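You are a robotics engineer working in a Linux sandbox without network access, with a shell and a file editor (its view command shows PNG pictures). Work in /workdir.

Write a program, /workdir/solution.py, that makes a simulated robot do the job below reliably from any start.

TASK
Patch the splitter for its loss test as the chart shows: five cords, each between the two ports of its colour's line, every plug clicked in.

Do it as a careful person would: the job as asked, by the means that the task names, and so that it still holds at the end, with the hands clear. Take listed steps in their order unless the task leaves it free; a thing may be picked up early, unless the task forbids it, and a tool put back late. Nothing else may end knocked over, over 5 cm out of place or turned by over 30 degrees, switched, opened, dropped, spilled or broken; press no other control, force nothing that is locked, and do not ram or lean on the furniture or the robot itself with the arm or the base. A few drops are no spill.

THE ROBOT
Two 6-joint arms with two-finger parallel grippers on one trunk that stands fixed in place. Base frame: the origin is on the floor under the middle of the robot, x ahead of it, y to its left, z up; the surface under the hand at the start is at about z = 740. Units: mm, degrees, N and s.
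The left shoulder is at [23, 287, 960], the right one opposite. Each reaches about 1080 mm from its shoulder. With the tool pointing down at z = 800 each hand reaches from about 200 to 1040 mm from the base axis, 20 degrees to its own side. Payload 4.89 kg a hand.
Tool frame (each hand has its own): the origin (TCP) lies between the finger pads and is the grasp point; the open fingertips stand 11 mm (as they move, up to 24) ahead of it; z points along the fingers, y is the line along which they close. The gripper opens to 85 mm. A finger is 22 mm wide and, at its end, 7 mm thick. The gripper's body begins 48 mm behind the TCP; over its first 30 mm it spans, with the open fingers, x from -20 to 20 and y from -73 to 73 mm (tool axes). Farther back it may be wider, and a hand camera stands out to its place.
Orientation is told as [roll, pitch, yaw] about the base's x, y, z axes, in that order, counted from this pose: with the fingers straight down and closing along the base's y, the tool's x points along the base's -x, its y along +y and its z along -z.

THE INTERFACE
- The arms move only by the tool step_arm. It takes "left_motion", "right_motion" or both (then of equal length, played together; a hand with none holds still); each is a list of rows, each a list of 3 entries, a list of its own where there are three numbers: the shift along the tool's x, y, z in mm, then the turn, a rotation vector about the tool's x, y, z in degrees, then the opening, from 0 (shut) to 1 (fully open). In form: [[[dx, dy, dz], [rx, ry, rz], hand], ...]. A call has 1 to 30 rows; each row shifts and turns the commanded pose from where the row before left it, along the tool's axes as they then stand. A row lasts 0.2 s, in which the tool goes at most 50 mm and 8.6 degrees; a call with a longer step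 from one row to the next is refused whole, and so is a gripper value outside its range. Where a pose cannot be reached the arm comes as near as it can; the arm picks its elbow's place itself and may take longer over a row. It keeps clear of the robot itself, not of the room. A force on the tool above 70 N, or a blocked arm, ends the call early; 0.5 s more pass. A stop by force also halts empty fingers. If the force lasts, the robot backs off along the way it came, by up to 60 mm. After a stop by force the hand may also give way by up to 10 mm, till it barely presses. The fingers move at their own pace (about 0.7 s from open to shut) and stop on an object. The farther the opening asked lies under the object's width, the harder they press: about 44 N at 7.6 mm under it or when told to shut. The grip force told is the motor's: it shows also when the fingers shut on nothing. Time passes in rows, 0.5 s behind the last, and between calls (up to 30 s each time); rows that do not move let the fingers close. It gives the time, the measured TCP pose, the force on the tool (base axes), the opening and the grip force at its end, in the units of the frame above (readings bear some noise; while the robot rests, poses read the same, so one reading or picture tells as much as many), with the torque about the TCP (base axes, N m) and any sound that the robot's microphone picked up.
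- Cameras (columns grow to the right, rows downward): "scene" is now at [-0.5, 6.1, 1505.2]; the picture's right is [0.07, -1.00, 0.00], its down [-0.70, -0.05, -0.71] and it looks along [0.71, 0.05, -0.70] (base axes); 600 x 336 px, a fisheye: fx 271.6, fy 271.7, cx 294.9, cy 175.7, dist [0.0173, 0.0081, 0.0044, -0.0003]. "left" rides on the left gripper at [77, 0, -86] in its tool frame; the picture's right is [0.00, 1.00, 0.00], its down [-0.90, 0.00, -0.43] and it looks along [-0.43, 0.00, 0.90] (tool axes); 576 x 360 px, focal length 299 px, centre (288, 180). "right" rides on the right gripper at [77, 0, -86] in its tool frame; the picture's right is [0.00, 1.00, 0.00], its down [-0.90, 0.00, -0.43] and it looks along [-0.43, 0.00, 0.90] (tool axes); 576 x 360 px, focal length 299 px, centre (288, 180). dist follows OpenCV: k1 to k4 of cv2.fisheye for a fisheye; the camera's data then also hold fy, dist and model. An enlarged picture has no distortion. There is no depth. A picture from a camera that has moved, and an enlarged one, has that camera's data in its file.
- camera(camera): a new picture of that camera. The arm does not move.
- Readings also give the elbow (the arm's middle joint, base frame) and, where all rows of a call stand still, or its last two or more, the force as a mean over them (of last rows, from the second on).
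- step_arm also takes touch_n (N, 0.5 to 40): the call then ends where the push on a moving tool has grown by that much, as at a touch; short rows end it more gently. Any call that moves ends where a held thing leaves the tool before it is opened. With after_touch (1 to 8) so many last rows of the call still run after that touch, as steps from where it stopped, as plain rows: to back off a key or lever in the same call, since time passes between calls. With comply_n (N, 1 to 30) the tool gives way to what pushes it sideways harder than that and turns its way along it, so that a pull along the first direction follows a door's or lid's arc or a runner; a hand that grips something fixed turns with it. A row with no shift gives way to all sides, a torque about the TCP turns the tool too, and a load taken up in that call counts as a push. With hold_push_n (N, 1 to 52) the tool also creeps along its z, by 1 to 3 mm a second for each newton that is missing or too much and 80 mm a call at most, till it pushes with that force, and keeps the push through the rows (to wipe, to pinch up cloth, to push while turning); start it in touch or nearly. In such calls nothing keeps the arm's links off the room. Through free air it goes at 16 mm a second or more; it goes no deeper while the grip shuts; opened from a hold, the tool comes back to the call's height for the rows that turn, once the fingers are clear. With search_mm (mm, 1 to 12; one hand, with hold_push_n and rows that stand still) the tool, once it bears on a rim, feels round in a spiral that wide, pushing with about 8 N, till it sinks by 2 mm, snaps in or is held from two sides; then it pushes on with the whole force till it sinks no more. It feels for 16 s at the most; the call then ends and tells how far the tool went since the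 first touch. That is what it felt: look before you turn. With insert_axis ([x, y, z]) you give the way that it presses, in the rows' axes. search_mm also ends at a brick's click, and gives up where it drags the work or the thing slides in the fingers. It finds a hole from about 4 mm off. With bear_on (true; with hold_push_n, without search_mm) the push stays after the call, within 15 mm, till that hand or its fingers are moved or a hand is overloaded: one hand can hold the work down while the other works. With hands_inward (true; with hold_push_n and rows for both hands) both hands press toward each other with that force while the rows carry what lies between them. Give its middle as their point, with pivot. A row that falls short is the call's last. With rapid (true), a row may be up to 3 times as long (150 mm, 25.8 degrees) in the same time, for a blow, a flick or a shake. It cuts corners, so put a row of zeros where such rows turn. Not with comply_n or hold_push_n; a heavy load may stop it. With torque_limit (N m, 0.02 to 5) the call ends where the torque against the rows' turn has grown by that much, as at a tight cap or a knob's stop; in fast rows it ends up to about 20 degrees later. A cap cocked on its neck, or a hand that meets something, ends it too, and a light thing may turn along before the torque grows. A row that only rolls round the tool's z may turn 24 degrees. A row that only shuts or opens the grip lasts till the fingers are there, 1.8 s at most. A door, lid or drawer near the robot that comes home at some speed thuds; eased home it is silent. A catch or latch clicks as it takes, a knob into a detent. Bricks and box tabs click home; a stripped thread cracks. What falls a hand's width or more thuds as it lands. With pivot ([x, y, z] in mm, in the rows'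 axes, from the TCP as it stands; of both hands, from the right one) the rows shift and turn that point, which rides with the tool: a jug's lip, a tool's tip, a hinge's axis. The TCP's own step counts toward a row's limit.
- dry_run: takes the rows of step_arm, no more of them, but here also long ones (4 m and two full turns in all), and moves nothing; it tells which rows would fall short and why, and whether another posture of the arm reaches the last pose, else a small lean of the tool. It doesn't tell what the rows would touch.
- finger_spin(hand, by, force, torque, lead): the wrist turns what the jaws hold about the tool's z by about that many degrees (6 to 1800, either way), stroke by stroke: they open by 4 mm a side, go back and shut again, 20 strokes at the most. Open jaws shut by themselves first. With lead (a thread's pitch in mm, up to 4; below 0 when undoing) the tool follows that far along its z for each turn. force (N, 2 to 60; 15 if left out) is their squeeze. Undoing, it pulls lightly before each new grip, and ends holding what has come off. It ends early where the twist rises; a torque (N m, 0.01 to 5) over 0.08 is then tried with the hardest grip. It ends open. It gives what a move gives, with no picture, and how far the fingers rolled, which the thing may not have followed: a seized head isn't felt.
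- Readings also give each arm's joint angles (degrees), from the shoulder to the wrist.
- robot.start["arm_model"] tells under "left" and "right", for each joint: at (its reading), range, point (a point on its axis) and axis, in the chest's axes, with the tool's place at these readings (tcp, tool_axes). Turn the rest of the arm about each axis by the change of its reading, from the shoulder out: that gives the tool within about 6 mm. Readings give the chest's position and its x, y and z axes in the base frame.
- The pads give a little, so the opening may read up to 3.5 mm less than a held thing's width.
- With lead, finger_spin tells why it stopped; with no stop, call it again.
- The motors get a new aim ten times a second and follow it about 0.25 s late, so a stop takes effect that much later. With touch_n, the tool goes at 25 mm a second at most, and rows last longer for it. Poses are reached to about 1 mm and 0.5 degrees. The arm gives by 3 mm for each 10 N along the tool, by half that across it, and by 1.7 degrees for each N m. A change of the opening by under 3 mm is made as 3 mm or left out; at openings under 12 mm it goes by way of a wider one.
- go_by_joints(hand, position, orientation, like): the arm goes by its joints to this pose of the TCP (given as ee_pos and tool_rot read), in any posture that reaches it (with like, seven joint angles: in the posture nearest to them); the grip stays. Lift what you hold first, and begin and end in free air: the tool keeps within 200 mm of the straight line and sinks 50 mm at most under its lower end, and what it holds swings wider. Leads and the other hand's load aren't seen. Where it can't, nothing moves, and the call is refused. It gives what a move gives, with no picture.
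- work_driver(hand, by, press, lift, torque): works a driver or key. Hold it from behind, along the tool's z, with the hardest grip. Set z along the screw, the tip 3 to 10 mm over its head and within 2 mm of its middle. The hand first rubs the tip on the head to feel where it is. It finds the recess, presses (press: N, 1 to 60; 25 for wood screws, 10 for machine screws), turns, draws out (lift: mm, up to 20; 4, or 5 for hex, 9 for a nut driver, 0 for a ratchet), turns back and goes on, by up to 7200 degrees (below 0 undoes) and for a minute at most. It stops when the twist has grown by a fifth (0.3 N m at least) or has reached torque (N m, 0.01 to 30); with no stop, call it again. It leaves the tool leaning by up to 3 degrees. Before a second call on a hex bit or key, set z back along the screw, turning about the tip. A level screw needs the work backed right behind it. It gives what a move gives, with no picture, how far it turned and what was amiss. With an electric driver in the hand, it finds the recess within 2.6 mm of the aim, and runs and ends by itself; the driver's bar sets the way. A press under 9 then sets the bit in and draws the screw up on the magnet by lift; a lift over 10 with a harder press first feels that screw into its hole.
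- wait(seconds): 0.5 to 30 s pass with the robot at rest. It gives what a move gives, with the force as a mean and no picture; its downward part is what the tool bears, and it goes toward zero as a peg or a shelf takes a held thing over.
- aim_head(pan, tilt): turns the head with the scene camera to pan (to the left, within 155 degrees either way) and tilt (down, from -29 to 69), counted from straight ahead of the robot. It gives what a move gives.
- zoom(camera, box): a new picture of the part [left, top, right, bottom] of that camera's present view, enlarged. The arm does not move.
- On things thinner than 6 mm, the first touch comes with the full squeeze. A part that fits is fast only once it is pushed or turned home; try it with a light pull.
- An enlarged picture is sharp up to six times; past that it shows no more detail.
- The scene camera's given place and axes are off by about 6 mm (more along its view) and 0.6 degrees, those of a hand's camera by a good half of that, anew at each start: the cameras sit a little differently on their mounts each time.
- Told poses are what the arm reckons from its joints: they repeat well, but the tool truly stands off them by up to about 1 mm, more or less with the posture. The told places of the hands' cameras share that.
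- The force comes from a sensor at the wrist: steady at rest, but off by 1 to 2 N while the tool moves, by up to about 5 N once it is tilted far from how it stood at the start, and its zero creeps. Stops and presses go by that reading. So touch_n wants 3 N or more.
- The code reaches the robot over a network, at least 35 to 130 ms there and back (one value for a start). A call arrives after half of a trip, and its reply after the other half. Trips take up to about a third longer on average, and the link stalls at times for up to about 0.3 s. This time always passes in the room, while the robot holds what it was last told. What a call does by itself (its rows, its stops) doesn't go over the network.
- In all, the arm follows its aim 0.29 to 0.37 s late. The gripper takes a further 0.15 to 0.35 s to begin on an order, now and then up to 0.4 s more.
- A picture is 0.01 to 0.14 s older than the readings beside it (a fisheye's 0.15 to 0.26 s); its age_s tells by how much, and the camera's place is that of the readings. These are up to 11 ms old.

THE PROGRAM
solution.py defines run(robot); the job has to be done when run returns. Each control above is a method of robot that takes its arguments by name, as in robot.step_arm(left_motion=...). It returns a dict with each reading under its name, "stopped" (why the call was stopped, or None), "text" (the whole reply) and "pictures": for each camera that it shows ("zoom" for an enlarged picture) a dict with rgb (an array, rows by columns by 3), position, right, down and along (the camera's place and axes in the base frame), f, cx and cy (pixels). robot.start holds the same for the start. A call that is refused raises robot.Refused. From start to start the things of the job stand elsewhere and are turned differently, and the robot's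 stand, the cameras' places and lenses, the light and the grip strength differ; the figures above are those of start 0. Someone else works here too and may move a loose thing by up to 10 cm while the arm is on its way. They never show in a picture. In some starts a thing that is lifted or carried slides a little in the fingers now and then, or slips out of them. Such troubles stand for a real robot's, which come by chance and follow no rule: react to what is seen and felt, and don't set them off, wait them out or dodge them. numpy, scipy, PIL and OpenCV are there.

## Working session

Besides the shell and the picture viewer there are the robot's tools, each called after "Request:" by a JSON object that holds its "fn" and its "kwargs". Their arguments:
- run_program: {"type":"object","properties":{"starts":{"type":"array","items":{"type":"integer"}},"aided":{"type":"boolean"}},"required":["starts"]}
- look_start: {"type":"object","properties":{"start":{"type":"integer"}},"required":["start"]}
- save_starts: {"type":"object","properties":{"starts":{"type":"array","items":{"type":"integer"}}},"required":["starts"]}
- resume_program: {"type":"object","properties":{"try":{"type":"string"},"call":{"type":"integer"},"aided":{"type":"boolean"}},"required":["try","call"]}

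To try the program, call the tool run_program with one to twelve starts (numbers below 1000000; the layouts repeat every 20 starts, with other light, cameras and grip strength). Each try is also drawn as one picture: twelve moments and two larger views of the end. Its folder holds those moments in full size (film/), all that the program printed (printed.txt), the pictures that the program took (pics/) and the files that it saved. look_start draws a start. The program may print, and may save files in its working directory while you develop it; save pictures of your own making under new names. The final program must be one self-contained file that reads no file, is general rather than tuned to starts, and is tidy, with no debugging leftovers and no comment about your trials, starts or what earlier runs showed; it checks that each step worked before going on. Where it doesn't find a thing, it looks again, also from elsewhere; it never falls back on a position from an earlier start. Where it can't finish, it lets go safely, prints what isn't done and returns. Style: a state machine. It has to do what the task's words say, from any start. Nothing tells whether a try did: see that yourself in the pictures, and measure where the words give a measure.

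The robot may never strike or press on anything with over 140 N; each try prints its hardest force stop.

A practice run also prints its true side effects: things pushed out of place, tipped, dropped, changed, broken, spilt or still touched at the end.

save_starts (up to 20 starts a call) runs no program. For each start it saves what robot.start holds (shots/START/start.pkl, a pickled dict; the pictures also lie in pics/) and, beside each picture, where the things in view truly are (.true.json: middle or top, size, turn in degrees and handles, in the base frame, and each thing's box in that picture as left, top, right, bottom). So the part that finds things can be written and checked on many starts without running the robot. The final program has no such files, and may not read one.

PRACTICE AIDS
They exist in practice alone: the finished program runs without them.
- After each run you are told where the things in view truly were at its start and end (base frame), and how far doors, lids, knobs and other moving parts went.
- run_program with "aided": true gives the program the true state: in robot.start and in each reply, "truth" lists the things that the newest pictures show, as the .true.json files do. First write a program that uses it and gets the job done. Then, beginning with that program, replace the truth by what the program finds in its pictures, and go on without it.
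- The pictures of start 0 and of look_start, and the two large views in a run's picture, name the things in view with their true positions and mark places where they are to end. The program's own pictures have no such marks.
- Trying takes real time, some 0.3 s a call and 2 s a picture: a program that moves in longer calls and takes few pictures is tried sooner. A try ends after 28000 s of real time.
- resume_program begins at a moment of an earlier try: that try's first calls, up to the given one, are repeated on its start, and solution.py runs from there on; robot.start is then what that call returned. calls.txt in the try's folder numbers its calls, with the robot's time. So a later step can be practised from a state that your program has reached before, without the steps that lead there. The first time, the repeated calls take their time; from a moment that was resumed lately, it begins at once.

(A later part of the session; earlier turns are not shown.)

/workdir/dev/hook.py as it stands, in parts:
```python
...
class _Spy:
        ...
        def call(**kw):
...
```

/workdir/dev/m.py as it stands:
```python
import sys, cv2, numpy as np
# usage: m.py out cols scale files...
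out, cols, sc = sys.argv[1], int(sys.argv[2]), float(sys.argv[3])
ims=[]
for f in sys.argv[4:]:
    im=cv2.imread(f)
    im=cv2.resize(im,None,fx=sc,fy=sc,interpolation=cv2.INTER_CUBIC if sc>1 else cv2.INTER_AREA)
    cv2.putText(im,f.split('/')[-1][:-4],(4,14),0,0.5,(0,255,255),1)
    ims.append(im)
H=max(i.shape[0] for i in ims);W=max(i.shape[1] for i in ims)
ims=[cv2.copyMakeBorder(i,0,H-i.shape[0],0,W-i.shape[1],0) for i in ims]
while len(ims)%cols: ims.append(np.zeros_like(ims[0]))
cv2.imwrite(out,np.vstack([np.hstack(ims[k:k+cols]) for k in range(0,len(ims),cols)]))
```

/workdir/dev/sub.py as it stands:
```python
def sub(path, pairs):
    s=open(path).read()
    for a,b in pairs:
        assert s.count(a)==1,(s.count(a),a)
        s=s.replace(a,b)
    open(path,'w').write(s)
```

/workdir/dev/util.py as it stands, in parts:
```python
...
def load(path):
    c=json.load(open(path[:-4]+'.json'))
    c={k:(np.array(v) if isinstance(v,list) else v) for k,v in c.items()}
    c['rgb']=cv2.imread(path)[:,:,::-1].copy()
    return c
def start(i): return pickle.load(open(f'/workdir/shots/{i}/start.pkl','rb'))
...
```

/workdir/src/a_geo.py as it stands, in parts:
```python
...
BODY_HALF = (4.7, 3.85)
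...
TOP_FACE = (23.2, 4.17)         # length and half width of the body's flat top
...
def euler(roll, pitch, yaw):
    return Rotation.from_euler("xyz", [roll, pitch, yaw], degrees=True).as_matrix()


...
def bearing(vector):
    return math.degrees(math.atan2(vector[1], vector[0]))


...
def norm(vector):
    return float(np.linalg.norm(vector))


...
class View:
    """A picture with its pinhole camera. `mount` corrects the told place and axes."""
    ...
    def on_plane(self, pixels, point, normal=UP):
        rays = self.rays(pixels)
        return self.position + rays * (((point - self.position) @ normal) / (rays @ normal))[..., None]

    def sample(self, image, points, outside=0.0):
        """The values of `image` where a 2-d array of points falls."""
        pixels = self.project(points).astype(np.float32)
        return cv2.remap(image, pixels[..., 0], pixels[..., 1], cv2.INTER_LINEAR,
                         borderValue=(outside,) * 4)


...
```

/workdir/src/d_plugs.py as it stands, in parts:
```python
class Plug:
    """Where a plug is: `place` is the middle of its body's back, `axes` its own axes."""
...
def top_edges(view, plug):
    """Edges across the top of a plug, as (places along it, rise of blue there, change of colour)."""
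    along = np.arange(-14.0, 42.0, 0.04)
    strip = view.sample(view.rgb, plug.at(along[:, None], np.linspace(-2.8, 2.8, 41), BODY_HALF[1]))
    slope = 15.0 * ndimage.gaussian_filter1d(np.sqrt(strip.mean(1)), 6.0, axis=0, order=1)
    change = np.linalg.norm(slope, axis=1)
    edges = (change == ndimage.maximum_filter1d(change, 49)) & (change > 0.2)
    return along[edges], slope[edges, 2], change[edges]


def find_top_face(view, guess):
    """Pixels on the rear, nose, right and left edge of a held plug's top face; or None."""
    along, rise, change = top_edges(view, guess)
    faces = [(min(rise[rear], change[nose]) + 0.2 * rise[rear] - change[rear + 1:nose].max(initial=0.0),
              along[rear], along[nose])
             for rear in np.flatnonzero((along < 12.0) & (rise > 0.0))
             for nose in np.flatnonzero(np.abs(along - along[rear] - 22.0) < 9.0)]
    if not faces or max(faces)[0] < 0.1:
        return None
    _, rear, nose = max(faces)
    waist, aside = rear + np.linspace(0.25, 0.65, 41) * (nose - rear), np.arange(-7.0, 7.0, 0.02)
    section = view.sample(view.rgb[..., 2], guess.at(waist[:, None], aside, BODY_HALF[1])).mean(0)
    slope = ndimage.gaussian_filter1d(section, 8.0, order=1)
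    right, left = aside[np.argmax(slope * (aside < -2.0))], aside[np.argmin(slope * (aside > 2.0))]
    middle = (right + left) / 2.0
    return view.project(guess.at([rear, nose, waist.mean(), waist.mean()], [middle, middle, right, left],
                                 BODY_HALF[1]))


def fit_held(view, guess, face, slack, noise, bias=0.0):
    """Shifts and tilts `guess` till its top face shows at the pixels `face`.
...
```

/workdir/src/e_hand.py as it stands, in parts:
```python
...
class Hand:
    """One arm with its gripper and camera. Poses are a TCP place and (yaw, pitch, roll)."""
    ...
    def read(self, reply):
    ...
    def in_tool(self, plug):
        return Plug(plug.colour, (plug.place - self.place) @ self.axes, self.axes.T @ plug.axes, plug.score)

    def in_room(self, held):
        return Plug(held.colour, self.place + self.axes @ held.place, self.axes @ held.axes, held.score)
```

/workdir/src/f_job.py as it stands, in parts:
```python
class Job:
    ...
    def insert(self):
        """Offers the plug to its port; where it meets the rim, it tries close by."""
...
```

```bash
cd /workdir && cat runs/014_start44/printed.txt | cut -c1-260
```

```text
Chart: yellow LASER to IN, blue 1 to A, orange 2 to B, green 3 to C, brown 4 to D
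ports left [0.77, -1.39, 1.35, 0.0, 0.01, -0.22] [[746.9, 198.6, 786.7], [746.7, 70.9, 786.7]] [1, 5, 4, 5, 3, 2, 1] z 740.0
ports right [-2.11, 2.27, -6.45, 0.22, -0.01, -0.17] [[746.4, 72.6, 786.4], [746.0, -181.4, 786.5]] [4, 5, 4, 4, 2, 3, 3, 3] z 740.0
ports left [0.77, -1.47, 1.43, 0.01, 0.01, -0.22] [[746.8, 198.6, 786.6], [746.7, 70.9, 786.6]] [1, 5, 4, 5, 3, 2, 1] z 738.8
ports right [-2.11, 2.6, -6.97, 0.2, -0.01, -0.16] [[746.5, 72.6, 787.1], [746.1, -181.4, 787.1]] [4, 5, 4, 4, 2, 3, 3, 3] z 739.4
--- call 48 t 63.6
>>> green C right at a 142 r 413 minscore 0.96
  fit [602.7, -212.0, 743.2] y 17 dip 0 s 0.97 T [602.0, -214.0, 744.0] y17 t90 [740.0, 748.0] way 0.5 0.5
  held 63 True [-0.9, 1.6, 21.7] p 0.2 T [1.5, 0.1, 21.0] t90
  grasp 63 tips 1.1 op 9.2 carry
  held 66 True [-0.3, 1.5, 21.8] p 0.2 T [1.9, 0.8, 21.1] t90
  press 81 True 2.6/-1 2.6/3 4.0/10 4.7/13 6.4/14 8.1/14 9.5/16 9.7/23 9.9/27 end [9.9, -0.0, -0.4] [-3.9, 1.1, 0.9]
The green plug is in C.
--- call 83 t 112.8
>>> blue 1 right at a 25 r 303 minscore 0.95
  fit [719.6, -102.2, 743.2] y -21 dip 0 s 0.98 T [718.0, -102.0, 744.0] y-21 t90 [740.0, 748.0] way -15.0 -15.0
  grasp 95 tips 1.0 op 6.7 move_aside
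  laid 101 [643.0, -181.0, 768.0]
--- call 101 t 146.0
>>> brown D right at a 90 r 244 minscore 0.85
  fit [653.7, -43.0, 743.2] y 10 dip 0 s 0.96 T [652.0, -44.0, 744.0] y11 t90 [740.0, 748.0] way 0.5 0.5
  held 115 True [0.3, 1.3, 21.5] p 0.1 T [2.3, 0.3, 20.9] t90
  grasp 115 tips 0.9 op 9.2 carry
  held 118 True [0.5, 1.6, 21.6] p 0.1 T [2.6, 0.4, 21.2] t90
  press 135 True 0.2/-0 1.4/4 2.3/7 3.5/10 4.3/13 5.1/16 7.9/15 9.3/17 9.4/23 10.4/27 11.6/28 end [11.7, 0.3, -0.5] [-4.3, -0.8, -2.5]
The brown plug is in D.
--- call 137 t 208.9
>>> green 3 right at a 149 r 353 minscore 0.91
  fit [592.8, -154.9, 743.9] y 54 dip -5 s 0.9 T [593.0, -157.0, 744.0] y54 t92 [739.0, 749.0] way 0.5 0.5
  held 152 True [0.5, 1.2, 21.1] p 3.6 T [2.0, 0.2, 21.0] t92
  grasp 152 tips 1.1 op 9.2 carry
  held 155 True [1.7, 1.2, 20.6] p 3.3 T [3.2, 0.8, 20.7] t93
  press 170 True 0.1/-1 0.5/5 1.3/7 1.7/12 3.0/15 4.1/20 6.9/17 8.3/18 8.4/24 9.1/29 10.1/31 11.2/35 end [11.2, -0.4, 0.0] [-2.7, 1.0, 0.6]
The green plug is in 3.
--- call 172 t 266.1
>>> brown 4 left at a 91 r 198 minscore 0.94
  fit [652.6, 2.5, 742.6] y 65 dip 0 s 0.96 T [652.0, 2.0, 744.0] y65 t90 [740.0, 748.0] way 0.5 0.5
  held 186 True [-0.5, -1.3, 22.0] p 0.5 T [0.9, -0.8, 20.5] t90
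  grasp 186 tips 1.2 op 9.2 carry
  held 189 True [-1.8, -1.1, 21.4] p 0.8 T [0.1, -0.8, 19.6] t91
  press 204 True 0.5/-0 1.2/3 2.0/7 2.8/11 3.7/14 4.1/17 4.8/21 8.3/17 9.6/20 9.9/24 10.9/27 12.2/27 end [12.2, -0.0, -0.5] [-5.9, -3.4, 0.4]
The brown plug is in 4.
--- call 206 t 317.3
>>> yellow LASER left at a 63 r 94 minscore 0.94
  fit [680.8, 105.1, 742.6] y -2 dip 0 s 0.96 T [679.0, 106.0, 744.0] y-2 t90 [740.0, 748.0] way 0.5 0.5
  held 219 True [-0.3, -0.9, 21.4] p 0.3 T [2.3, -0.0, 20.2] t90
  grasp 219 tips 0.9 op 9.2 carry
  held 222 True [-0.1, -1.2, 21.4] p 0.6 T [1.8, -0.5, 20.6] t90
  press 237 True 2.1/-1 2.1/3 2.4/8 3.5/12 4.4/17 6.7/15 8.8/15 9.2/19 9.5/24 10.5/27 11.6/28 end [11.6, 0.0, -0.7] [-5.5, -2.9, -0.9]
The yellow plug is in LASER.
--- call 239 t 366.3
>>> blue 1 right at a 51 r 369 minscore 0.98
  fit [695.1, -168.4, 743.2] y -19 dip 0 s 0.98 T [694.0, -169.0, 744.0] y162 t90 [740.0, 748.0] way 0.5 0.5
  held 254 True [1.1, 1.7, 22.3] p -2.4 T [1.9, 1.0, 21.8] t90
  grasp 254 tips 1.1 op 9.2 carry
  held 257 True [-0.1, 1.7, 22.2] p -3.8 T [2.1, 1.0, 21.6] t86
  press 270 True 3.4/-3 3.4/2 3.9/7 5.1/10 7.5/9 9.8/9 9.9/15 9.9/21 end [9.9, 0.0, 0.1] [-2.1, 2.0, -2.1]
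The blue plug is in 1.
--- call 272 t 417.9
>>> blue A right at a 67 r 415 minscore 0.98
  fit [675.5, -213.7, 743.2] y -44 dip 0 s 0.97 T [674.0, -213.0, 744.0] y136 t90 [740.0, 748.0] way 0.5 0.5
  grasp 284 tips 2.5 op 6.7 move_aside
  laid 289 [671.0, -159.0, 768.0]
--- call 289 t 443.5
>>> blue A right at a 58 r 372 minscore 0.98
  fit [688.9, -172.2, 743.2] y -21 dip 0 s 0.98 T [688.0, -172.0, 744.0] y159 t90 [740.0, 748.0] way 0.5 0.5
  held 305 True [-0.1, 1.4, 21.6] p 2.0 T [1.6, 0.5, 21.0] t90
  grasp 305 tips 1.1 op 9.5 carry
  held 308 True [-0.8, 1.4, 22.5] p 1.1 T [1.4, 0.5, 21.3] t91
  press 322 True 3.3/-1 3.3/5 4.1/8 5.1/11 7.8/12 9.5/11 9.6/18 10.1/21 end [10.0, -0.1, -0.8] [-2.4, 2.8, -1.3]
The blue plug is in A.
--- call 324 t 492.3
>>> orange B right at a 104 r 13 minscore 0.98
  fit [637.1, 187.6, 743.2] y 16 dip 0 s 0.95 T [636.0, 186.0, 744.0] y16 t90 [740.0, 748.0] way -15.0 -15.0
  grasp 337 tips 3.0 op 6.7 move_aside
  laid 342 [608.0, 138.0, 768.0]
--- call 342 t 519.6
>>> orange B right at a 118 r 57 minscore 0.99
  fit [624.9, 144.0, 743.2] y 10 dip 0 s 0.95 T [623.0, 143.0, 744.0] y10 t90 [740.0, 748.0] way 0.5 0.5
  held 355 True [-0.6, 1.6, 21.7] p 0.5 T [2.2, 0.5, 20.9] t90
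  grasp 355 tips 1.0 op 9.2 carry
  held 359 True [-0.2, 1.4, 21.4] p 0.3 T [1.9, 0.5, 20.9] t90
  press 376 True -0.2/1 1.0/4 2.0/6 2.7/10 4.1/14 4.8/18 7.9/14 9.3/16 9.4/23 10.4/26 11.7/27 end [11.7, -0.2, -0.4] [-6.8, 1.7, -1.2]
The orange plug is in B.
--- call 378 t 586.8
>>> yellow IN left at a 32 r 166 minscore 0.89
  fit [712.1, 33.7, 742.6] y -3 dip 0 s 0.96 T [711.0, 35.0, 744.0] y-3 t90 [740.0, 748.0] way -21.0 -21.0
   ! 387 stopped in row 4 (left hand): the force on the tool changed by as much as was asked; the commanded pose now lies on the row's line, as far along as th
  grasp 387 tips 39.7 op 15.1 None
Setback: the left hand did not get to [689.  35. 777.]: stopped in row 4 (left hand): the force on the tool changed by as much as was asked; the commanded pose now lies on the row's line, as far along as the tool got
--- call 388 t 599.7
>>> yellow IN left at a 31 r 167 minscore 0.84
  fit [712.3, 33.2, 742.6] y -3 dip 0 s 0.95 T [711.0, 35.0, 744.0] y-3 t90 [740.0, 748.0] way -21.0 -21.0
  grasp 403 tips 0.9 op 6.7 move_aside
  laid 408 [650.0, 70.0, 765.0]
--- call 408 t 629.3
>>> orange 2 left at a 138 r 95 minscore 0.93
  fit [605.8, 104.4, 742.6] y 81 dip 0 s 0.94 T [606.0, 104.0, 744.0] y81 t89 [740.0, 749.0] way 0.5 0.5
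  held 423 True [-0.3, -0.4, 21.9] p -0.4 T [1.2, -0.6, 20.6] t89
  grasp 423 tips 1.2 op 9.2 carry
  held 426 True [-1.8, -1.1, 21.6] p -0.1 T [0.8, -0.1, 20.2] t89
  press 441 True 3.1/0 3.1/6 4.0/9 4.7/12 5.6/15 8.6/11 9.7/13 9.8/21 10.0/24 end [10.0, 0.2, -0.1] [-2.4, -3.0, -2.2]
The orange plug is in 2.
--- call 443 t 680.6
>>> yellow IN left at a 68 r 132 minscore 0.98
  fit [674.3, 67.1, 742.6] y -12 dip 0 s 0.95 T [673.0, 69.0, 744.0] y-12 t90 [740.0, 748.0] way 0.5 0.5
  held 456 True [-0.5, -0.9, 22.0] p 0.7 T [2.0, -0.2, 20.4] t90
  grasp 456 tips 1.0 op 9.5 carry
  held 459 True [-0.7, -1.3, 22.0] p 1.3 T [1.7, -0.4, 20.8] t90
  press 476 True 0.2/0 1.5/3 2.8/6 3.1/9 4.1/12 5.0/17 5.7/20 9.7/14 9.9/18 10.4/23 11.2/26 end [11.3, -0.3, -0.8] [-2.1, -2.6, -0.9]
The yellow plug is in IN.
--- call 478 t 725.8
  out yellow 0.3;  out yellow -0.1;  out blue 0.0;  out orange -0.4;  out green -0.0;  out brown -0.4;  out blue -0.7;  out orange -0.1;  out green -0.4;  out brown 0.0;Done: all five cords are patched.
```

View /workdir/runs/014_start41/film.png

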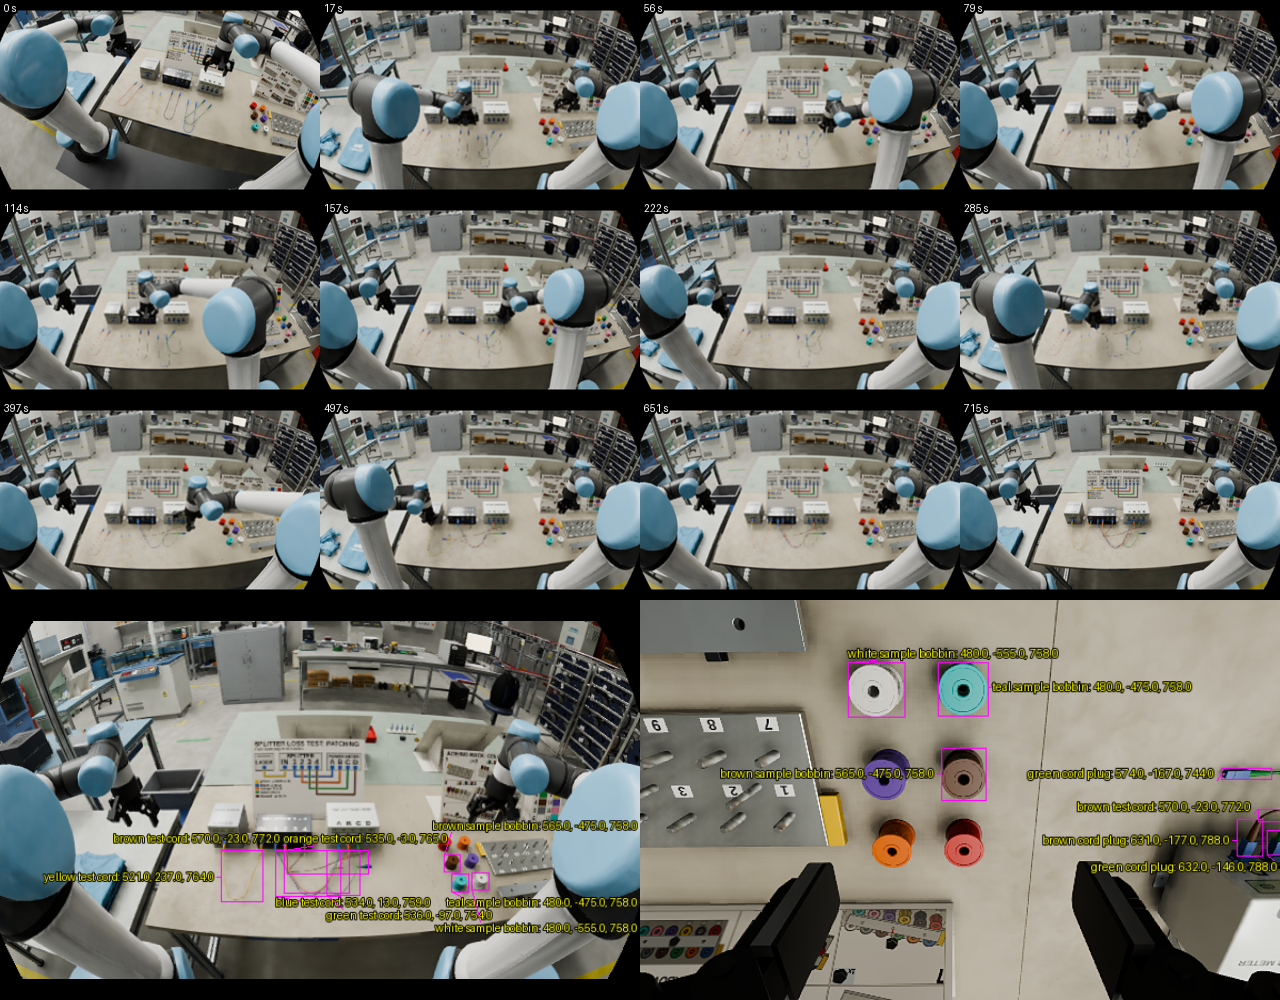

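```bash
cd /workdir && python3 -c "
import json,glob
for i in range(20):
    f=sorted(glob.glob(f'shots/{i}/pics/*scene.true.json'))[0]
    t=json.load(open(f))
    if isinstance(t,dict): t=t.get('things',t)
    print(i,[(x['name'][:3],x['yaw'],x['tilt']) for x in t if 'plug' in x['name']])
"; ls runs/014_start44/film runs/014_start44/pics | head -40
```

```text
0 [('yel', -100.0, 90), ('yel', -100.0, 90), ('blu', -73.0, 90), ('blu', -73.0, 90), ('ora', -108.0, 90), ('ora', -108.0, 90), ('gre', -81.0, 90), ('gre', -81.0, 90), ('bro', -69.0, 90), ('bro', -70.0, 90)]
1 [('yel', -82.0, 90), ('yel', -82.0, 90), ('blu', -90.0, 90), ('blu', -89.0, 89), ('ora', -105.0, 90), ('ora', -105.0, 90), ('gre', -120.0, 90), ('gre', -120.0, 90), ('bro', -92.0, 90), ('bro', -92.0, 90)]
2 [('yel', -104.0, 90), ('yel', -104.0, 90), ('blu', -106.0, 89), ('blu', -106.0, 90), ('ora', -89.0, 90), ('ora', -89.0, 90), ('gre', -86.0, 90), ('gre', -86.0, 90), ('bro', -74.0, 90), ('bro', -74.0, 90)]
3 [('yel', -83.0, 90), ('yel', -83.0, 90), ('blu', -110.0, 90), ('blu', -110.0, 90), ('ora', -78.0, 90), ('ora', -79.0, 89), ('gre', -123.0, 90), ('gre', -123.0, 90), ('bro', -104.0, 90), ('bro', -104.0, 90)]
4 [('yel', -92.0, 90), ('yel', -92.0, 90), ('blu', -111.0, 90), ('blu', -111.0, 90), ('ora', -74.0, 90), ('ora', -74.0, 90), ('gre', -73.0, 90), ('gre', -73.0, 90), ('bro', -92.0, 90), ('bro', -93.0, 91)]
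5 [('yel', -117.0, 90), ('yel', -117.0, 90), ('blu', -109.0, 90), ('blu', -109.0, 90), ('ora', -116.0, 90), ('ora', -116.0, 90), ('gre', -81.0, 90), ('gre', -81.0, 90), ('bro', -82.0, 90), ('bro', -82.0, 90)]
6 [('yel', -97.0, 90), ('yel', -97.0, 90), ('blu', -111.0, 90), ('blu', -110.0, 90), ('ora', -87.0, 90), ('ora', -87.0, 90), ('gre', -87.0, 90), ('gre', -87.0, 90), ('bro', -73.0, 90), ('bro', -74.0, 89)]
7 [('yel', -79.0, 90), ('yel', -80.0, 90), ('blu', -67.0, 90), ('blu', -69.0, 88), ('ora', -64.0, 90), ('ora', -64.0, 90), ('gre', -111.0, 90), ('gre', -105.0, 90), ('bro', -111.0, 90), ('bro', -112.0, 90)]
8 [('yel', -74.0, 90), ('yel', -74.0, 90), ('blu', -84.0, 90), ('blu', -85.0, 90), ('ora', -99.0, 90), ('ora', -99.0, 90), ('gre', -120.0, 90), ('gre', -123.0, 90), ('bro', -90.0, 90), ('bro', -90.0, 90)]
9 [('yel', -93.0, 90), ('yel', -93.0, 90), ('blu', -109.0, 90), ('blu', -109.0, 89), ('ora', -77.0, 90), ('ora', -77.0, 90), ('gre', -67.0, 90), ('gre', -67.0, 90), ('bro', -81.0, 90), ('bro', -81.0, 90)]
10 [('yel', -89.0, 90), ('yel', -97.0, 90), ('blu', -111.0, 90), ('blu', -111.0, 90), ('ora', -64.0, 90), ('ora', -65.0, 90), ('gre', -100.0, 90), ('gre', -100.0, 90), ('bro', -105.0, 90), ('bro', -105.0, 90)]
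11 [('yel', -104.0, 90), ('yel', -104.0, 90), ('blu', -97.0, 90), ('blu', -97.0, 90), ('ora', -73.0, 90), ('ora', -73.0, 90), ('gre', -101.0, 90), ('gre', -101.0, 90), ('bro', -93.0, 90), ('bro', -93.0, 90)]
12 [('yel', -95.0, 90), ('yel', -95.0, 90), ('blu', -102.0, 90), ('blu', -102.0, 90), ('ora', -67.0, 90), ('ora', -67.0, 90), ('gre', -94.0, 90), ('gre', -94.0, 90), ('bro', -111.0, 90), ('bro', -111.0, 90)]
13 [('yel', -92.0, 90), ('yel', -92.0, 90), ('blu', -100.0, 90), ('blu', -100.0, 90), ('ora', -106.0, 90), ('ora', -106.0, 89), ('gre', -82.0, 90), ('gre', -82.0, 90), ('bro', -119.0, 90), ('bro', -119.0, 90)]
14 [('yel', -53.0, 90), ('yel', -52.0, 91), ('blu', -100.0, 90), ('blu', -100.0, 90), ('ora', -82.0, 90), ('ora', -82.0, 90), ('gre', -86.0, 90), ('gre', -86.0, 90), ('bro', -90.0, 89), ('bro', -89.0, 90)]
15 [('yel', -82.0, 90), ('yel', -82.0, 90), ('blu', -97.0, 90), ('blu', -97.0, 90), ('ora', -90.0, 90), ('ora', -90.0, 90), ('gre', -81.0, 89), ('gre', -81.0, 90), ('bro', -94.0, 90), ('bro', -94.0, 90)]
16 [('yel', -98.0, 90), ('yel', -98.0, 90), ('blu', -103.0, 90), ('blu', -102.0, 90), ('ora', -105.0, 90), ('ora', -105.0, 90), ('gre', -103.0, 90), ('gre', -105.0, 90), ('bro', -90.0, 90), ('bro', -90.0, 89)]
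17 [('yel', -75.0, 90), ('yel', -75.0, 90), ('blu', -88.0, 90), ('blu', -88.0, 90), ('ora', -89.0, 90), ('ora', -89.0, 90), ('gre', -56.0, 90), ('gre', -56.0, 90), ('bro', -81.0, 90), ('bro', -81.0, 90)]
18 [('yel', -107.0, 90), ('yel', -107.0, 90), ('blu', -108.0, 90), ('blu', -108.0, 90), ('ora', -75.0, 90), ('ora', -75.0, 90), ('gre', -58.0, 90), ('gre', -58.0, 90), ('bro', -92.0, 90), ('bro', -92.0, 90)]
19 [('yel', -88.0, 90), ('yel', -92.0, 90), ('blu', -101.0, 90), ('blu', -101.0, 90), ('ora', -107.0, 90), ('ora', -107.0, 90), ('gre', -66.0, 90), ('gre', -66.0, 90), ('bro', -99.0, 90), ('bro', -99.0, 90)]
runs/014_start44/film:
00_0s.png
01_30s.png
02_57s.png
03_94s.png
04_120s.png
05_182s.png
06_229s.png
07_327s.png
08_406s.png
09_558s.png
10_658s.png
11_750s.png

runs/014_start44/pics:
000_left.json
000_left.png
000_right.json
000_right.png
000_scene.json
000_scene.png
005_scene.json
005_scene.png
006_zoom.json
006_zoom.png
007_zoom.json
007_zoom.png
009_zoom.json
009_zoom.png
011_zoom.json
011_zoom.png
014_zoom.json
014_zoom.png
016_zoom.json
016_zoom.png
020_zoom.json
020_zoom.png
022_zoom.json
022_zoom.png
024_zoom.json
```

```bash
cd /workdir && ls runs/014_start44/pics/*.png | tail -8; python3 dev/m.py v/a.png 2 1.1 $(ls runs/014_start44/pics/*.png | tail -5) runs/014_start44/pics/102_zoom.png runs/014_start44/pics/103_zoom.png 2>&1 | tail -2; grep -n "zoom" runs/014_start44/calls.txt | sed -n 30,45p | cut -c1-150
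```

```text
runs/014_start44/pics/498_zoom.png
runs/014_start44/pics/505_zoom.png
runs/014_start44/pics/508_zoom.png
runs/014_start44/pics/529_zoom.png
runs/014_start44/pics/532_zoom.png
runs/014_start44/pics/535_zoom.png
runs/014_start44/pics/537_zoom.png
runs/014_start44/pics/539_zoom.png
cv2.error: OpenCV(4.12.0) /io/opencv/modules/imgproc/src/resize.cpp:4208: error: (-215:Assertion failed) !ssize.empty() in function 'resize'

103:103 149.1 s zoom
104:104 149.2 s zoom
106:106 154.4 s zoom
108:108 155.8 s zoom
115:115 166.9 s zoom
118:118 182.5 s zoom
139:139 212.4 s zoom
140:140 212.6 s zoom
142:142 217.4 s zoom
144:144 219.7 s zoom
152:152 230.7 s zoom
155:155 240.5 s zoom
174:174 269.6 s zoom
175:175 269.7 s zoom
177:177 275.1 s zoom
179:179 276.4 s zoom
```

```bash
cd /workdir && ls runs/014_start44/pics/*.png | wc -l;  python3 dev/m.py v/a.png 2 1.1 $(ls runs/014_start44/pics/*.png | tail -6) 2>&1 | tail -2
```

```text
108
```

View /workdir/v/a.png

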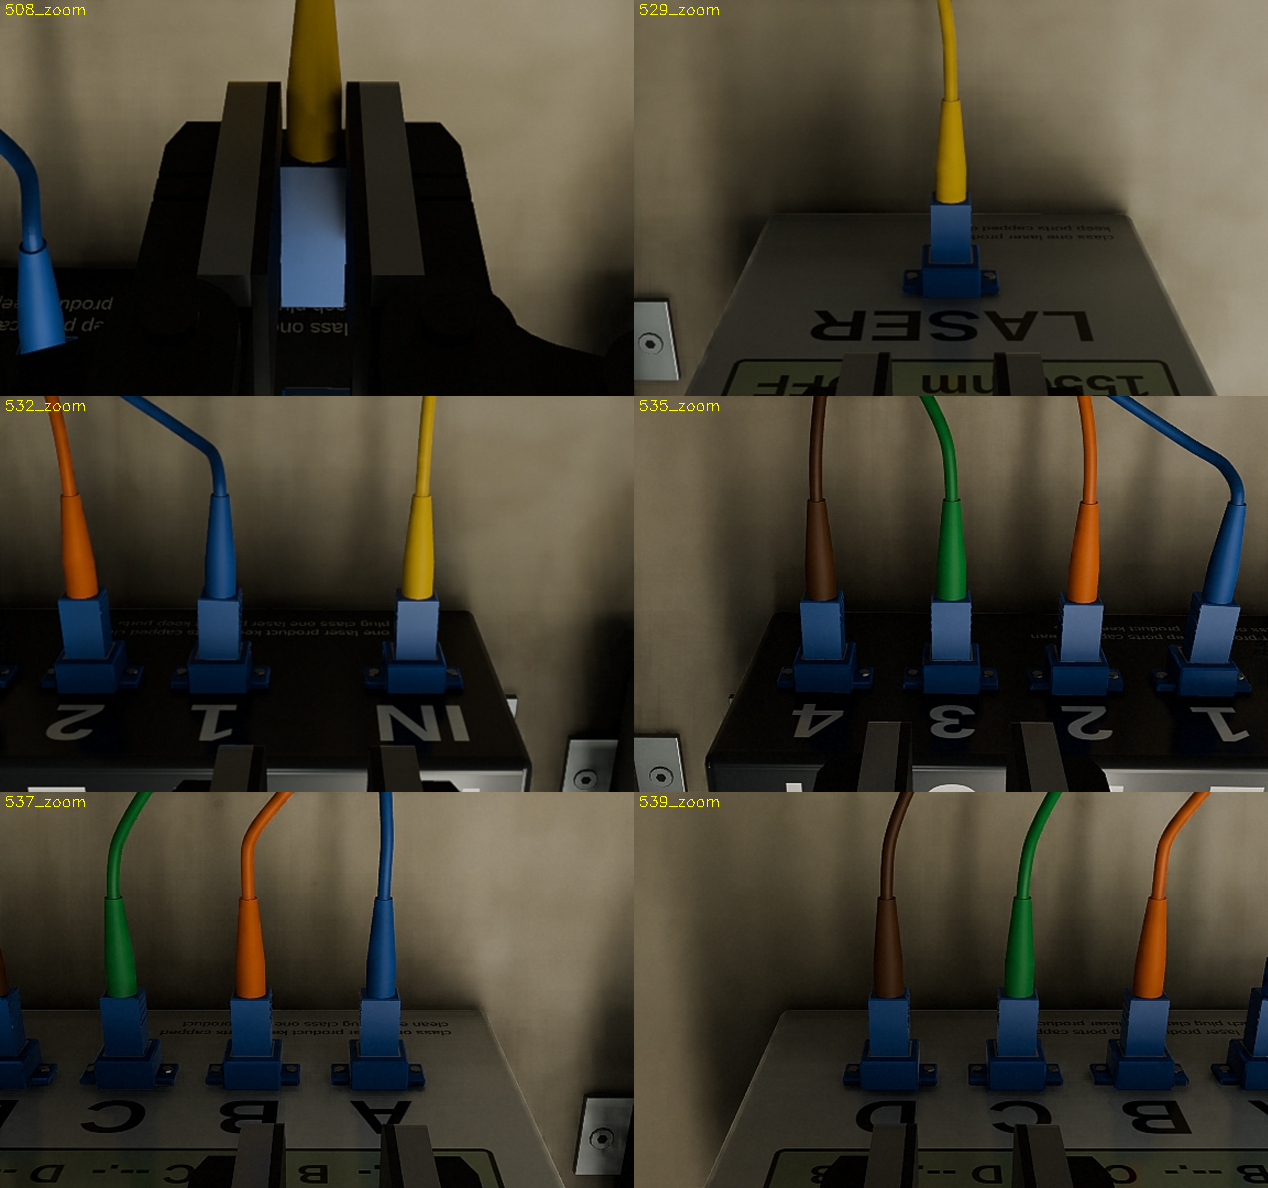

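```bash
cd /workdir && cat > dev/pic.py <<'EOF'
"""pic.py run call [call...] -> paths of the pictures taken in those calls (or the last before)."""
import sys, glob, os
def pics(run):
    calls=[int(l.split()[0]) for l in open(f'{run}/calls.txt') if l.split()[0].isdigit() and l.split()[3].rstrip(':,') in ('zoom','camera')]
    files=sorted((f for f in glob.glob(f'{run}/pics/*.png') if not os.path.basename(f).startswith('000')), key=lambda f:int(os.path.basename(f).split('_')[0]))
    assert len(calls)==len(files),(len(calls),len(files))
    return dict(zip(calls,files))
def at(run,call):
    p=pics(run); return p[max(c for c in p if c<=call)]
if __name__=='__main__':
    print(' '.join(at(sys.argv[1],int(c)) for c in sys.argv[2:]))
EOF
head -5 runs/014_start40/calls.txt | cut -c1-200; python3 dev/m.py v/a.png 2 1.1 $(python3 dev/pic.py runs/014_start40 430 451) $(python3 dev/pic.py runs/014_start41 392 395); cat dev/theld.py | head -60; cat dev/util.py
```

```text
1 2.3 s step_arm
2 4.2 s step_arm
3 5.4 s aim_head
4 5.5 s camera
5 5.5 s zoom
import sys,glob,time; sys.path.insert(0,'dev')
from util import *
exec(''.join(open(f).read() for f in sorted(glob.glob('src/[a-e]_*.py')))+open('dev/held.py').read())
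class R: start=start(0)
H={s:Hand(R,s) for s in ('left','right')}
M=dict(left=np.array([0.97,1.25,10.32,.21,-.37,.12]),right=np.array([-1.36,-1.03,-8,0.03,-.08,.1]))
for n,m,side,x,z in ((65,67,'right',.3,21.55),(103,106,'right',2.1,24.15),(133,136,'left',1.4,21.65),(160,162,'left',.3,21.55),(189,192,'right',1.6,24.15),(217,219,'right',1.7,21.75)):
    held=Plug('x',[x,0,z],TOOL_DOWN); h=H[side]
    for k in (n,m):
        v=View(load(f'runs/009_start0/pics/{k:03d}_zoom.png'),M[side])
        h.axes=v.told_axes@h.camera_axes.T; h.place=v.told_position-h.axes@h.camera_place
        g=h.in_room(held); px=find_top_face(v,g)
        if px is None: print(k,None); continue
        if k==n: p,bias,d=fit_held(v,g,px,np.array([3,1,.3,3]),np.array([.1,.4,.3,.05]))
        else: p,b2,d=fit_held(v,g,px,np.array([2,.5,2,10]),np.array([.05,.12,.05,.05]),bias)
        held=h.in_tool(p); print(k,d.round(2),'nose',held.at(24).round(2),bias.round(2))
import json, pickle, numpy as np, cv2
def load(path):
    c=json.load(open(path[:-4]+'.json'))
    c={k:(np.array(v) if isinstance(v,list) else v) for k,v in c.items()}
    c['rgb']=cv2.imread(path)[:,:,::-1].copy()
    return c
def start(i): return pickle.load(open(f'/workdir/shots/{i}/start.pkl','rb'))
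def ray(c,u,v):
    if c.get('model')=='fisheye':
        K=np.array([[c['f'],0,c['cx']],[0,c['fy'],c['cy']],[0,0,1]])
        x,y=cv2.fisheye.undistortPoints(np.array([[[u,v]]],float),K,np.array(c['dist'],float))[0,0]
    else: x,y=(u-c['cx'])/c['f'],(v-c['cy'])/c['f']
    d=c['right']*x+c['down']*y+c['along']; return d/np.linalg.norm(d)
def onz(c,u,v,z):
    d=ray(c,u,v); return c['position']+d*(z-c['position'][2])/d[2]
def tri(obs):
    A=np.zeros((3,3));b=np.zeros(3)
    for c,u,v in obs:
        d=ray(c,u,v);P=np.eye(3)-np.outer(d,d);A+=P;b+=P@c['position']
    return np.linalg.solve(A,b)
```

View /workdir/v/a.png

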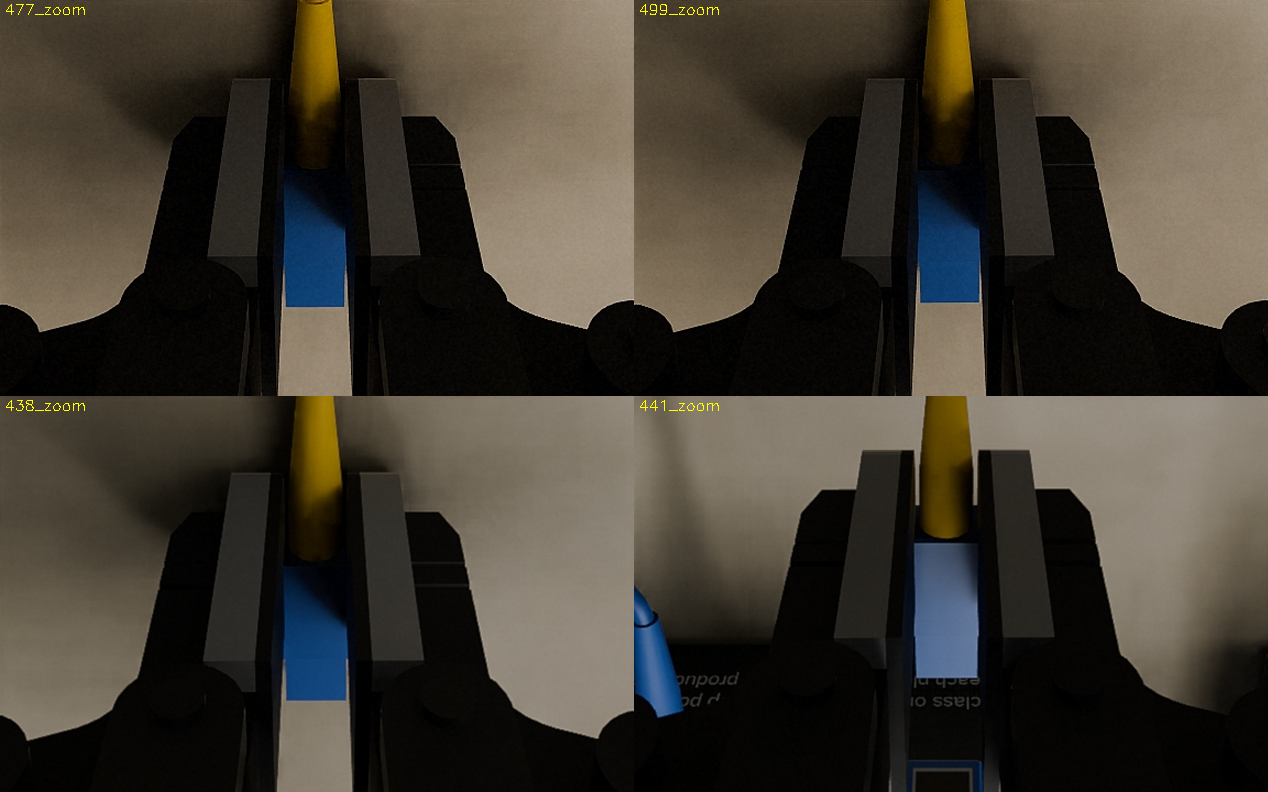

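```bash
cd /workdir && cat > dev/theld.py <<'EOF'
import sys,glob,re,pickle; sys.path.insert(0,'dev')
from util import *
import pic
exec(''.join(open(f).read() for f in sorted(glob.glob('src/[a-e]_*.py'))))
def cases(run):
    class R: start=pickle.load(open(run+'/start.pkl','rb'))
    H={s:Hand(R,s) for s in ('left','right')}
    st=pickle.load(open(sorted(glob.glob(run+'/state_*.pkl'))[0],'rb'))
    for h,d in zip(H.values(),st['hands']): h.mount=d['mount']
    import os
    log=run+'/log.txt' if os.path.exists(run+'/log.txt') else run+'/printed.txt'
    first=True
    for l in open(log):
        if l.startswith('>>>'): colour,side=l.split()[1],l.split()[3]; first=True
        m=re.match(r'  held (\d+) \w+ \[(.*?)\] p (\S+)(.*)',l)
        if m:
            h=H[side]; f=pic.at(run,int(m[1])); v=View(load(f),h.mount)
            h.axes=v.told_axes@h.camera_axes.T; h.place=v.told_position-h.axes@h.camera_place
            if first:
                z=float(m[2].split(',')[2]); yaw=bearing(-h.axes[:,0])
                g=Plug(colour,h.place+h.axes@[0.5,0,z],euler(0,0,yaw)); held=h.in_tool(g)
            yield int(m[1]),colour,side,first,v,h.in_room(held),m[2],m[3],m[4],f
            first=False
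if __name__=='__main__':
    import matplotlib; matplotlib.use('Agg')
EOF
python3 -c "import matplotlib" ; cat > /tmp/t.py <<'EOF'
import sys; sys.path.insert(0,'dev')
src=open('dev/theld.py').read().split("if __name__")[0]; exec(src)
rows=[]
for run in ('runs/014_start40','runs/014_start41','runs/014_start44'):
    for n,c,side,first,v,g,a,p,t,f in cases(run):
        along=np.arange(-8,32,0.2)
        strip=v.sample(v.rgb,g.at(along[:,None],np.arange(-6,6,0.2),BODY_HALF[1]))
        im=(np.sqrt(strip/255)*255).astype(np.uint8)[...,::-1].copy()
        cv2.putText(im,str(n),(2,12),0,0.4,(0,255,255))
        rows.append(im)
while len(rows)%22: rows.append(0*rows[0])
cv2.imwrite('v/a.png',np.vstack([np.hstack(rows[i:i+22]) for i in range(0,len(rows),22)]))
EOF
python3 /tmp/t.py
```

```text
Traceback (most recent call last):
  File "<string>", line 1, in <module>
    import matplotlib
ModuleNotFoundError: No module named 'matplotlib'
```

View /workdir/v/a.png

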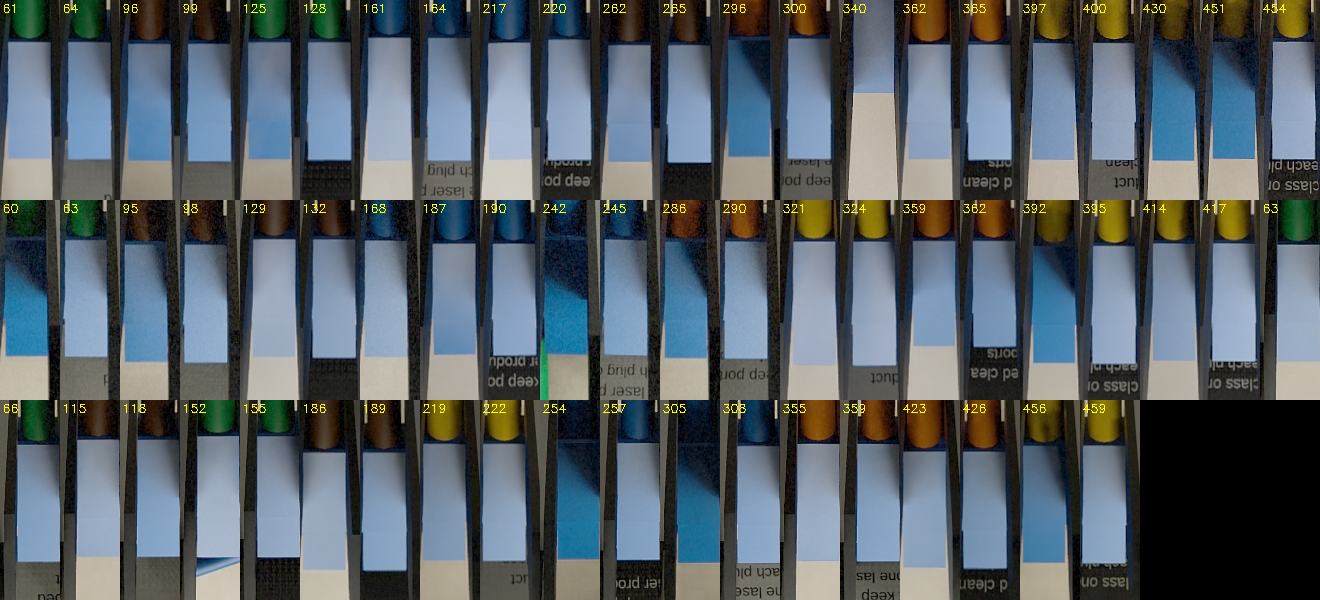

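```bash
cd /workdir && cat dev/sub.py && python3 - <<'EOF'
import sys; sys.path.insert(0,'dev')
from sub import sub
sub('src/d_plugs.py',[('''    """Edges across the top of a plug, as (places along it, rise of blue there, change of colour)."""''',
'''    """Sharp edges across the top of a plug, as (places along it, rise of blue there, change of colour)."""'''),
('''    change = np.linalg.norm(slope, axis=1)
''','''    slope -= ndimage.median_filter(slope, (101, 1))        # takes out the soft edges of shadows
    change = np.linalg.norm(slope, axis=1)
'''),
('''    faces = [(min(rise[rear], change[nose]) + 0.2 * rise[rear] - change[rear + 1:nose].max(initial=0.0),
              along[rear], along[nose])
             for rear in np.flatnonzero((along < 12.0) & (rise > 0.0))
             for nose in np.flatnonzero(np.abs(along - along[rear] - 22.0) < 9.0)]
    if not faces or max(faces)[0] < 0.1:
''','''    faces = []
    for nose, sharpness in zip(along, change):
        for rear, step in [*zip(along, rise), (nose - TOP_FACE[0], 0.25)]:      # shade can hide the rear edge
            if rear < 12.0 and step > 0.0 and abs(nose - rear - 22.0) < 9.0:
                between = change[(along > rear + 0.5) & (along < nose)].max(initial=0.0)
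                faces.append((min(step, sharpness) + 0.2 * step + 0.1 * sharpness - between
                              - 0.04 * abs(nose - rear - TOP_FACE[0]), rear, nose))
    if not faces or max(faces)[0] < 0.2:
''')])
EOF
cat > /tmp/t.py <<'EOF'
import sys; sys.path.insert(0,'dev')
src=open('dev/theld.py').read().split("if __name__")[0]; exec(src)
for run in sys.argv[1:]:
    for n,c,side,first,v,g,a,p,t,f in cases(run):
        face=find_top_face(v,g)
        if face is None: print(n,'None'); continue
        if first:
            pl,bias=fit_held(v,g,face,(3.0, 1.0, 0.3, 3.0), (0.1, 0.4, 0.3, 0.05))
            e=top_edges(v,g); rear=((v.on_plane(face[:2],g.at(0,0,3.85))-g.place)@g.axes[:,0])
            k=np.abs(e[0]-rear[0]).argmin()
            print(n,c[:3],side[0],'x %.1f len %.1f dip %.1f'%(rear[0],rear[1]-rear[0],pl.dip),'bias',bias[1:3].round(2),'rise %.2f'%(e[1][k]*(abs(e[0][k]-rear[0])<.1)),t[-4:],end=' | ')
        else:
            rear=((v.on_plane(face[:2],g.at(0,0,3.85))-g.place)@g.axes[:,0]); print('x %.1f len %.1f'%(rear[0],rear[1]-rear[0]),t[-4:])
    print()
EOF
python3 /tmp/t.py runs/014_start4{0,1,4}
```

```text
def sub(path, pairs):
    s=open(path).read()
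    for a,b in pairs:
        assert s.count(a)==1,(s.count(a),a)
        s=s.replace(a,b)
    open(path,'w').write(s)
61 gre r x 0.3 len 23.4 dip -0.3 bias [ 0.01 -0.19] rise 5.46  t90 | x 0.3 len 21.8  t86
96 bro r x 0.7 len 23.3 dip -0.2 bias [ 0.01 -0.17] rise 2.63  t90 | x 0.6 len 21.9  t86
125 gre r x 0.4 len 23.4 dip -0.3 bias [ 0.01 -0.21] rise 3.77  t90 | x 0.3 len 22.0  t86
161 blu r x -0.5 len 24.6 dip -2.9 bias [ 0.18 -0.19] rise 5.35  t92 | x -0.5 len 24.5  t92
217 blu r x 0.4 len 23.4 dip -0.5 bias [ 0.02 -0.17] rise 5.74  t90 | x -0.2 len 24.2  t92
262 bro r x 0.9 len 23.3 dip -0.3 bias [ 0.01 -0.17] rise 4.72  t90 | x 0.9 len 23.5  t90
296 ora r x -0.8 len 24.0 dip -1.7 bias [ 0.1  -0.15] rise 2.42  t90 | x -0.3 len 24.0  t91
340 ora l x -12.8 len 23.3 dip -0.5 bias [-0.01  0.23] rise 2.16  t87 | 362 ora r x 0.8 len 22.9 dip 0.6 bias [-0.05 -0.21] rise 6.21  t89 | x 0.8 len 23.2  t89
397 yel l x 0.5 len 23.3 dip -0.3 bias [ 0.01 -0.17] rise 3.79  t90 | x 0.5 len 23.4  t90
430 yel l x -0.2 len 24.3 dip -2.3 bias [ 0.14 -0.16] rise 0.52  t90 | 451 yel l x -0.8 len 24.4 dip -2.6 bias [ 0.15 -0.16] rise 0.69  t90 | x 0.2 len 23.3  t90

60 gre r x -0.8 len 23.9 dip -1.4 bias [ 0.08 -0.11] rise 2.25  t90 | x -0.1 len 23.3  t90
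95 bro r x 0.9 len 23.4 dip -0.4 bias [ 0.02 -0.17] rise 1.54  t90 | x 0.8 len 23.5  t90
129 bro l x -0.3 len 23.6 dip -0.8 bias [ 0.04 -0.14] rise 6.04  t90 | x -0.3 len 23.8  t90
168 blu r x 0.0 len 23.3 dip -0.3 bias [ 0.01 -0.11] rise 3.85  t90 | 187 blu l x 0.7 len 22.2 dip 2.1 bias [-0.14 -0.21] rise 5.01  t86 | x 0.7 len 22.4  t87
242 blu r x -1.0 len 23.8 dip -1.2 bias [ 0.06 -0.14] rise 1.59  t89 | x -0.1 len 22.9  t88
286 ora r x -0.5 len 24.0 dip -1.8 bias [ 0.1  -0.11] rise 1.81  t90 | x 0.2 len 23.5  t90
321 yel l x 0.2 len 24.8 dip -3.2 bias [ 0.2  -0.14] rise 4.69  t93 | x 0.2 len 24.8  t93
359 ora l x 0.1 len 21.0 dip 4.3 bias [-0.27 -0.17] rise 4.36  t84 | x 0.1 len 21.3  t84
392 yel l x 1.3 len 23.2 dip -0.0 bias [-0.01 -0.23] rise 0.00  t90 | x 1.1 len 23.5  t90
414 yel l x 0.6 len 23.4 dip -0.5 bias [ 0.02 -0.17] rise 4.05  t90 | x 0.6 len 23.6  t90

63 gre r x 0.8 len 23.5 dip -0.5 bias [ 0.03 -0.13] rise 5.92  t90 | x 0.8 len 23.3  t90
115 bro r x -0.2 len 23.4 dip -0.5 bias [ 0.02 -0.09] rise 5.13  t90 | x -0.2 len 23.3  t90
152 gre r x -0.9 len 24.3 dip -2.4 bias [ 0.16 -0.04] rise 5.90  t92 | x -0.9 len 24.5  t93
186 bro l x 2.4 len 23.5 dip -0.6 bias [ 0.03 -0.24] rise 5.51  t90 | x 2.5 len 23.8  t91
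219 yel l x 0.7 len 23.3 dip -0.2 bias [ 0.   -0.15] rise 3.56  t90 | x 0.7 len 23.4  t90
254 blu r x -0.2 len 24.0 dip -1.5 bias [ 0.09 -0.17] rise 1.80  t90 | x 0.5 len 22.0  t86
305 blu r x 0.4 len 24.0 dip -1.7 bias [ 0.1  -0.23] rise 0.95  t90 | x 1.1 len 23.7  t91
355 ora r x 0.7 len 23.5 dip -0.6 bias [ 0.03 -0.15] rise 6.12  t90 | x 0.7 len 23.5  t90
423 ora l x 2.2 len 23.2 dip -0.1 bias [-0.   -0.23] rise 4.34  t89 | x 2.2 len 23.1  t89
456 yel l x 1.2 len 23.2 dip -0.0 bias [-0.01 -0.22] rise 0.00  t90 | x 1.0 len 23.7  t90
```

```bash
cd /workdir && python3 -c "
import json,glob,numpy as np
for i in range(20):
    T=[]
    for f in sorted(glob.glob(f'shots/{i}/pics/*.true.json')):
        t=json.load(open(f)); T+= t.get('things',t) if isinstance(t,dict) else t
    N={x['name']:x for x in T}
    if i==0: print([ (k,v.get('centre'),v.get('size')) for k,v in N.items() if 'cord' not in k])
    sp=[v for k,v in N.items() if 'splitter' in k]
    c=np.array([v['centre'] for k,v in N.items() if 'test cord' in k]).mean(0)
    print(i,[(k[:6],(np.array(v['centre'])-c).round()[:2].tolist()) for k,v in N.items() if 'cord' not in k and 'centre' in v and abs(v['centre'][1]-c[1])<560][:4])
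" | cut -c1-400; cat dev/build.sh
```

```text
[('teal sample bobbin', [680.0, -625.0, 758.0], [44.0, 44.0, 36.0])]
0 []
1 [('patchi', [446.0, -87.0])]
2 []
3 []
4 []
5 []
6 []
7 []
8 [('patchi', [432.0, 79.0])]
9 []
10 []
11 [('patchi', [447.0, 1.0])]
12 []
13 []
14 []
15 []
16 []
17 []
18 []
19 [('patchi', [452.0, -26.0])]
#!/bin/bash
cd /workdir; cat src/[a-f]_*.py $1 > solution.py; python3 -m py_compile solution.py && wc -l solution.py
```

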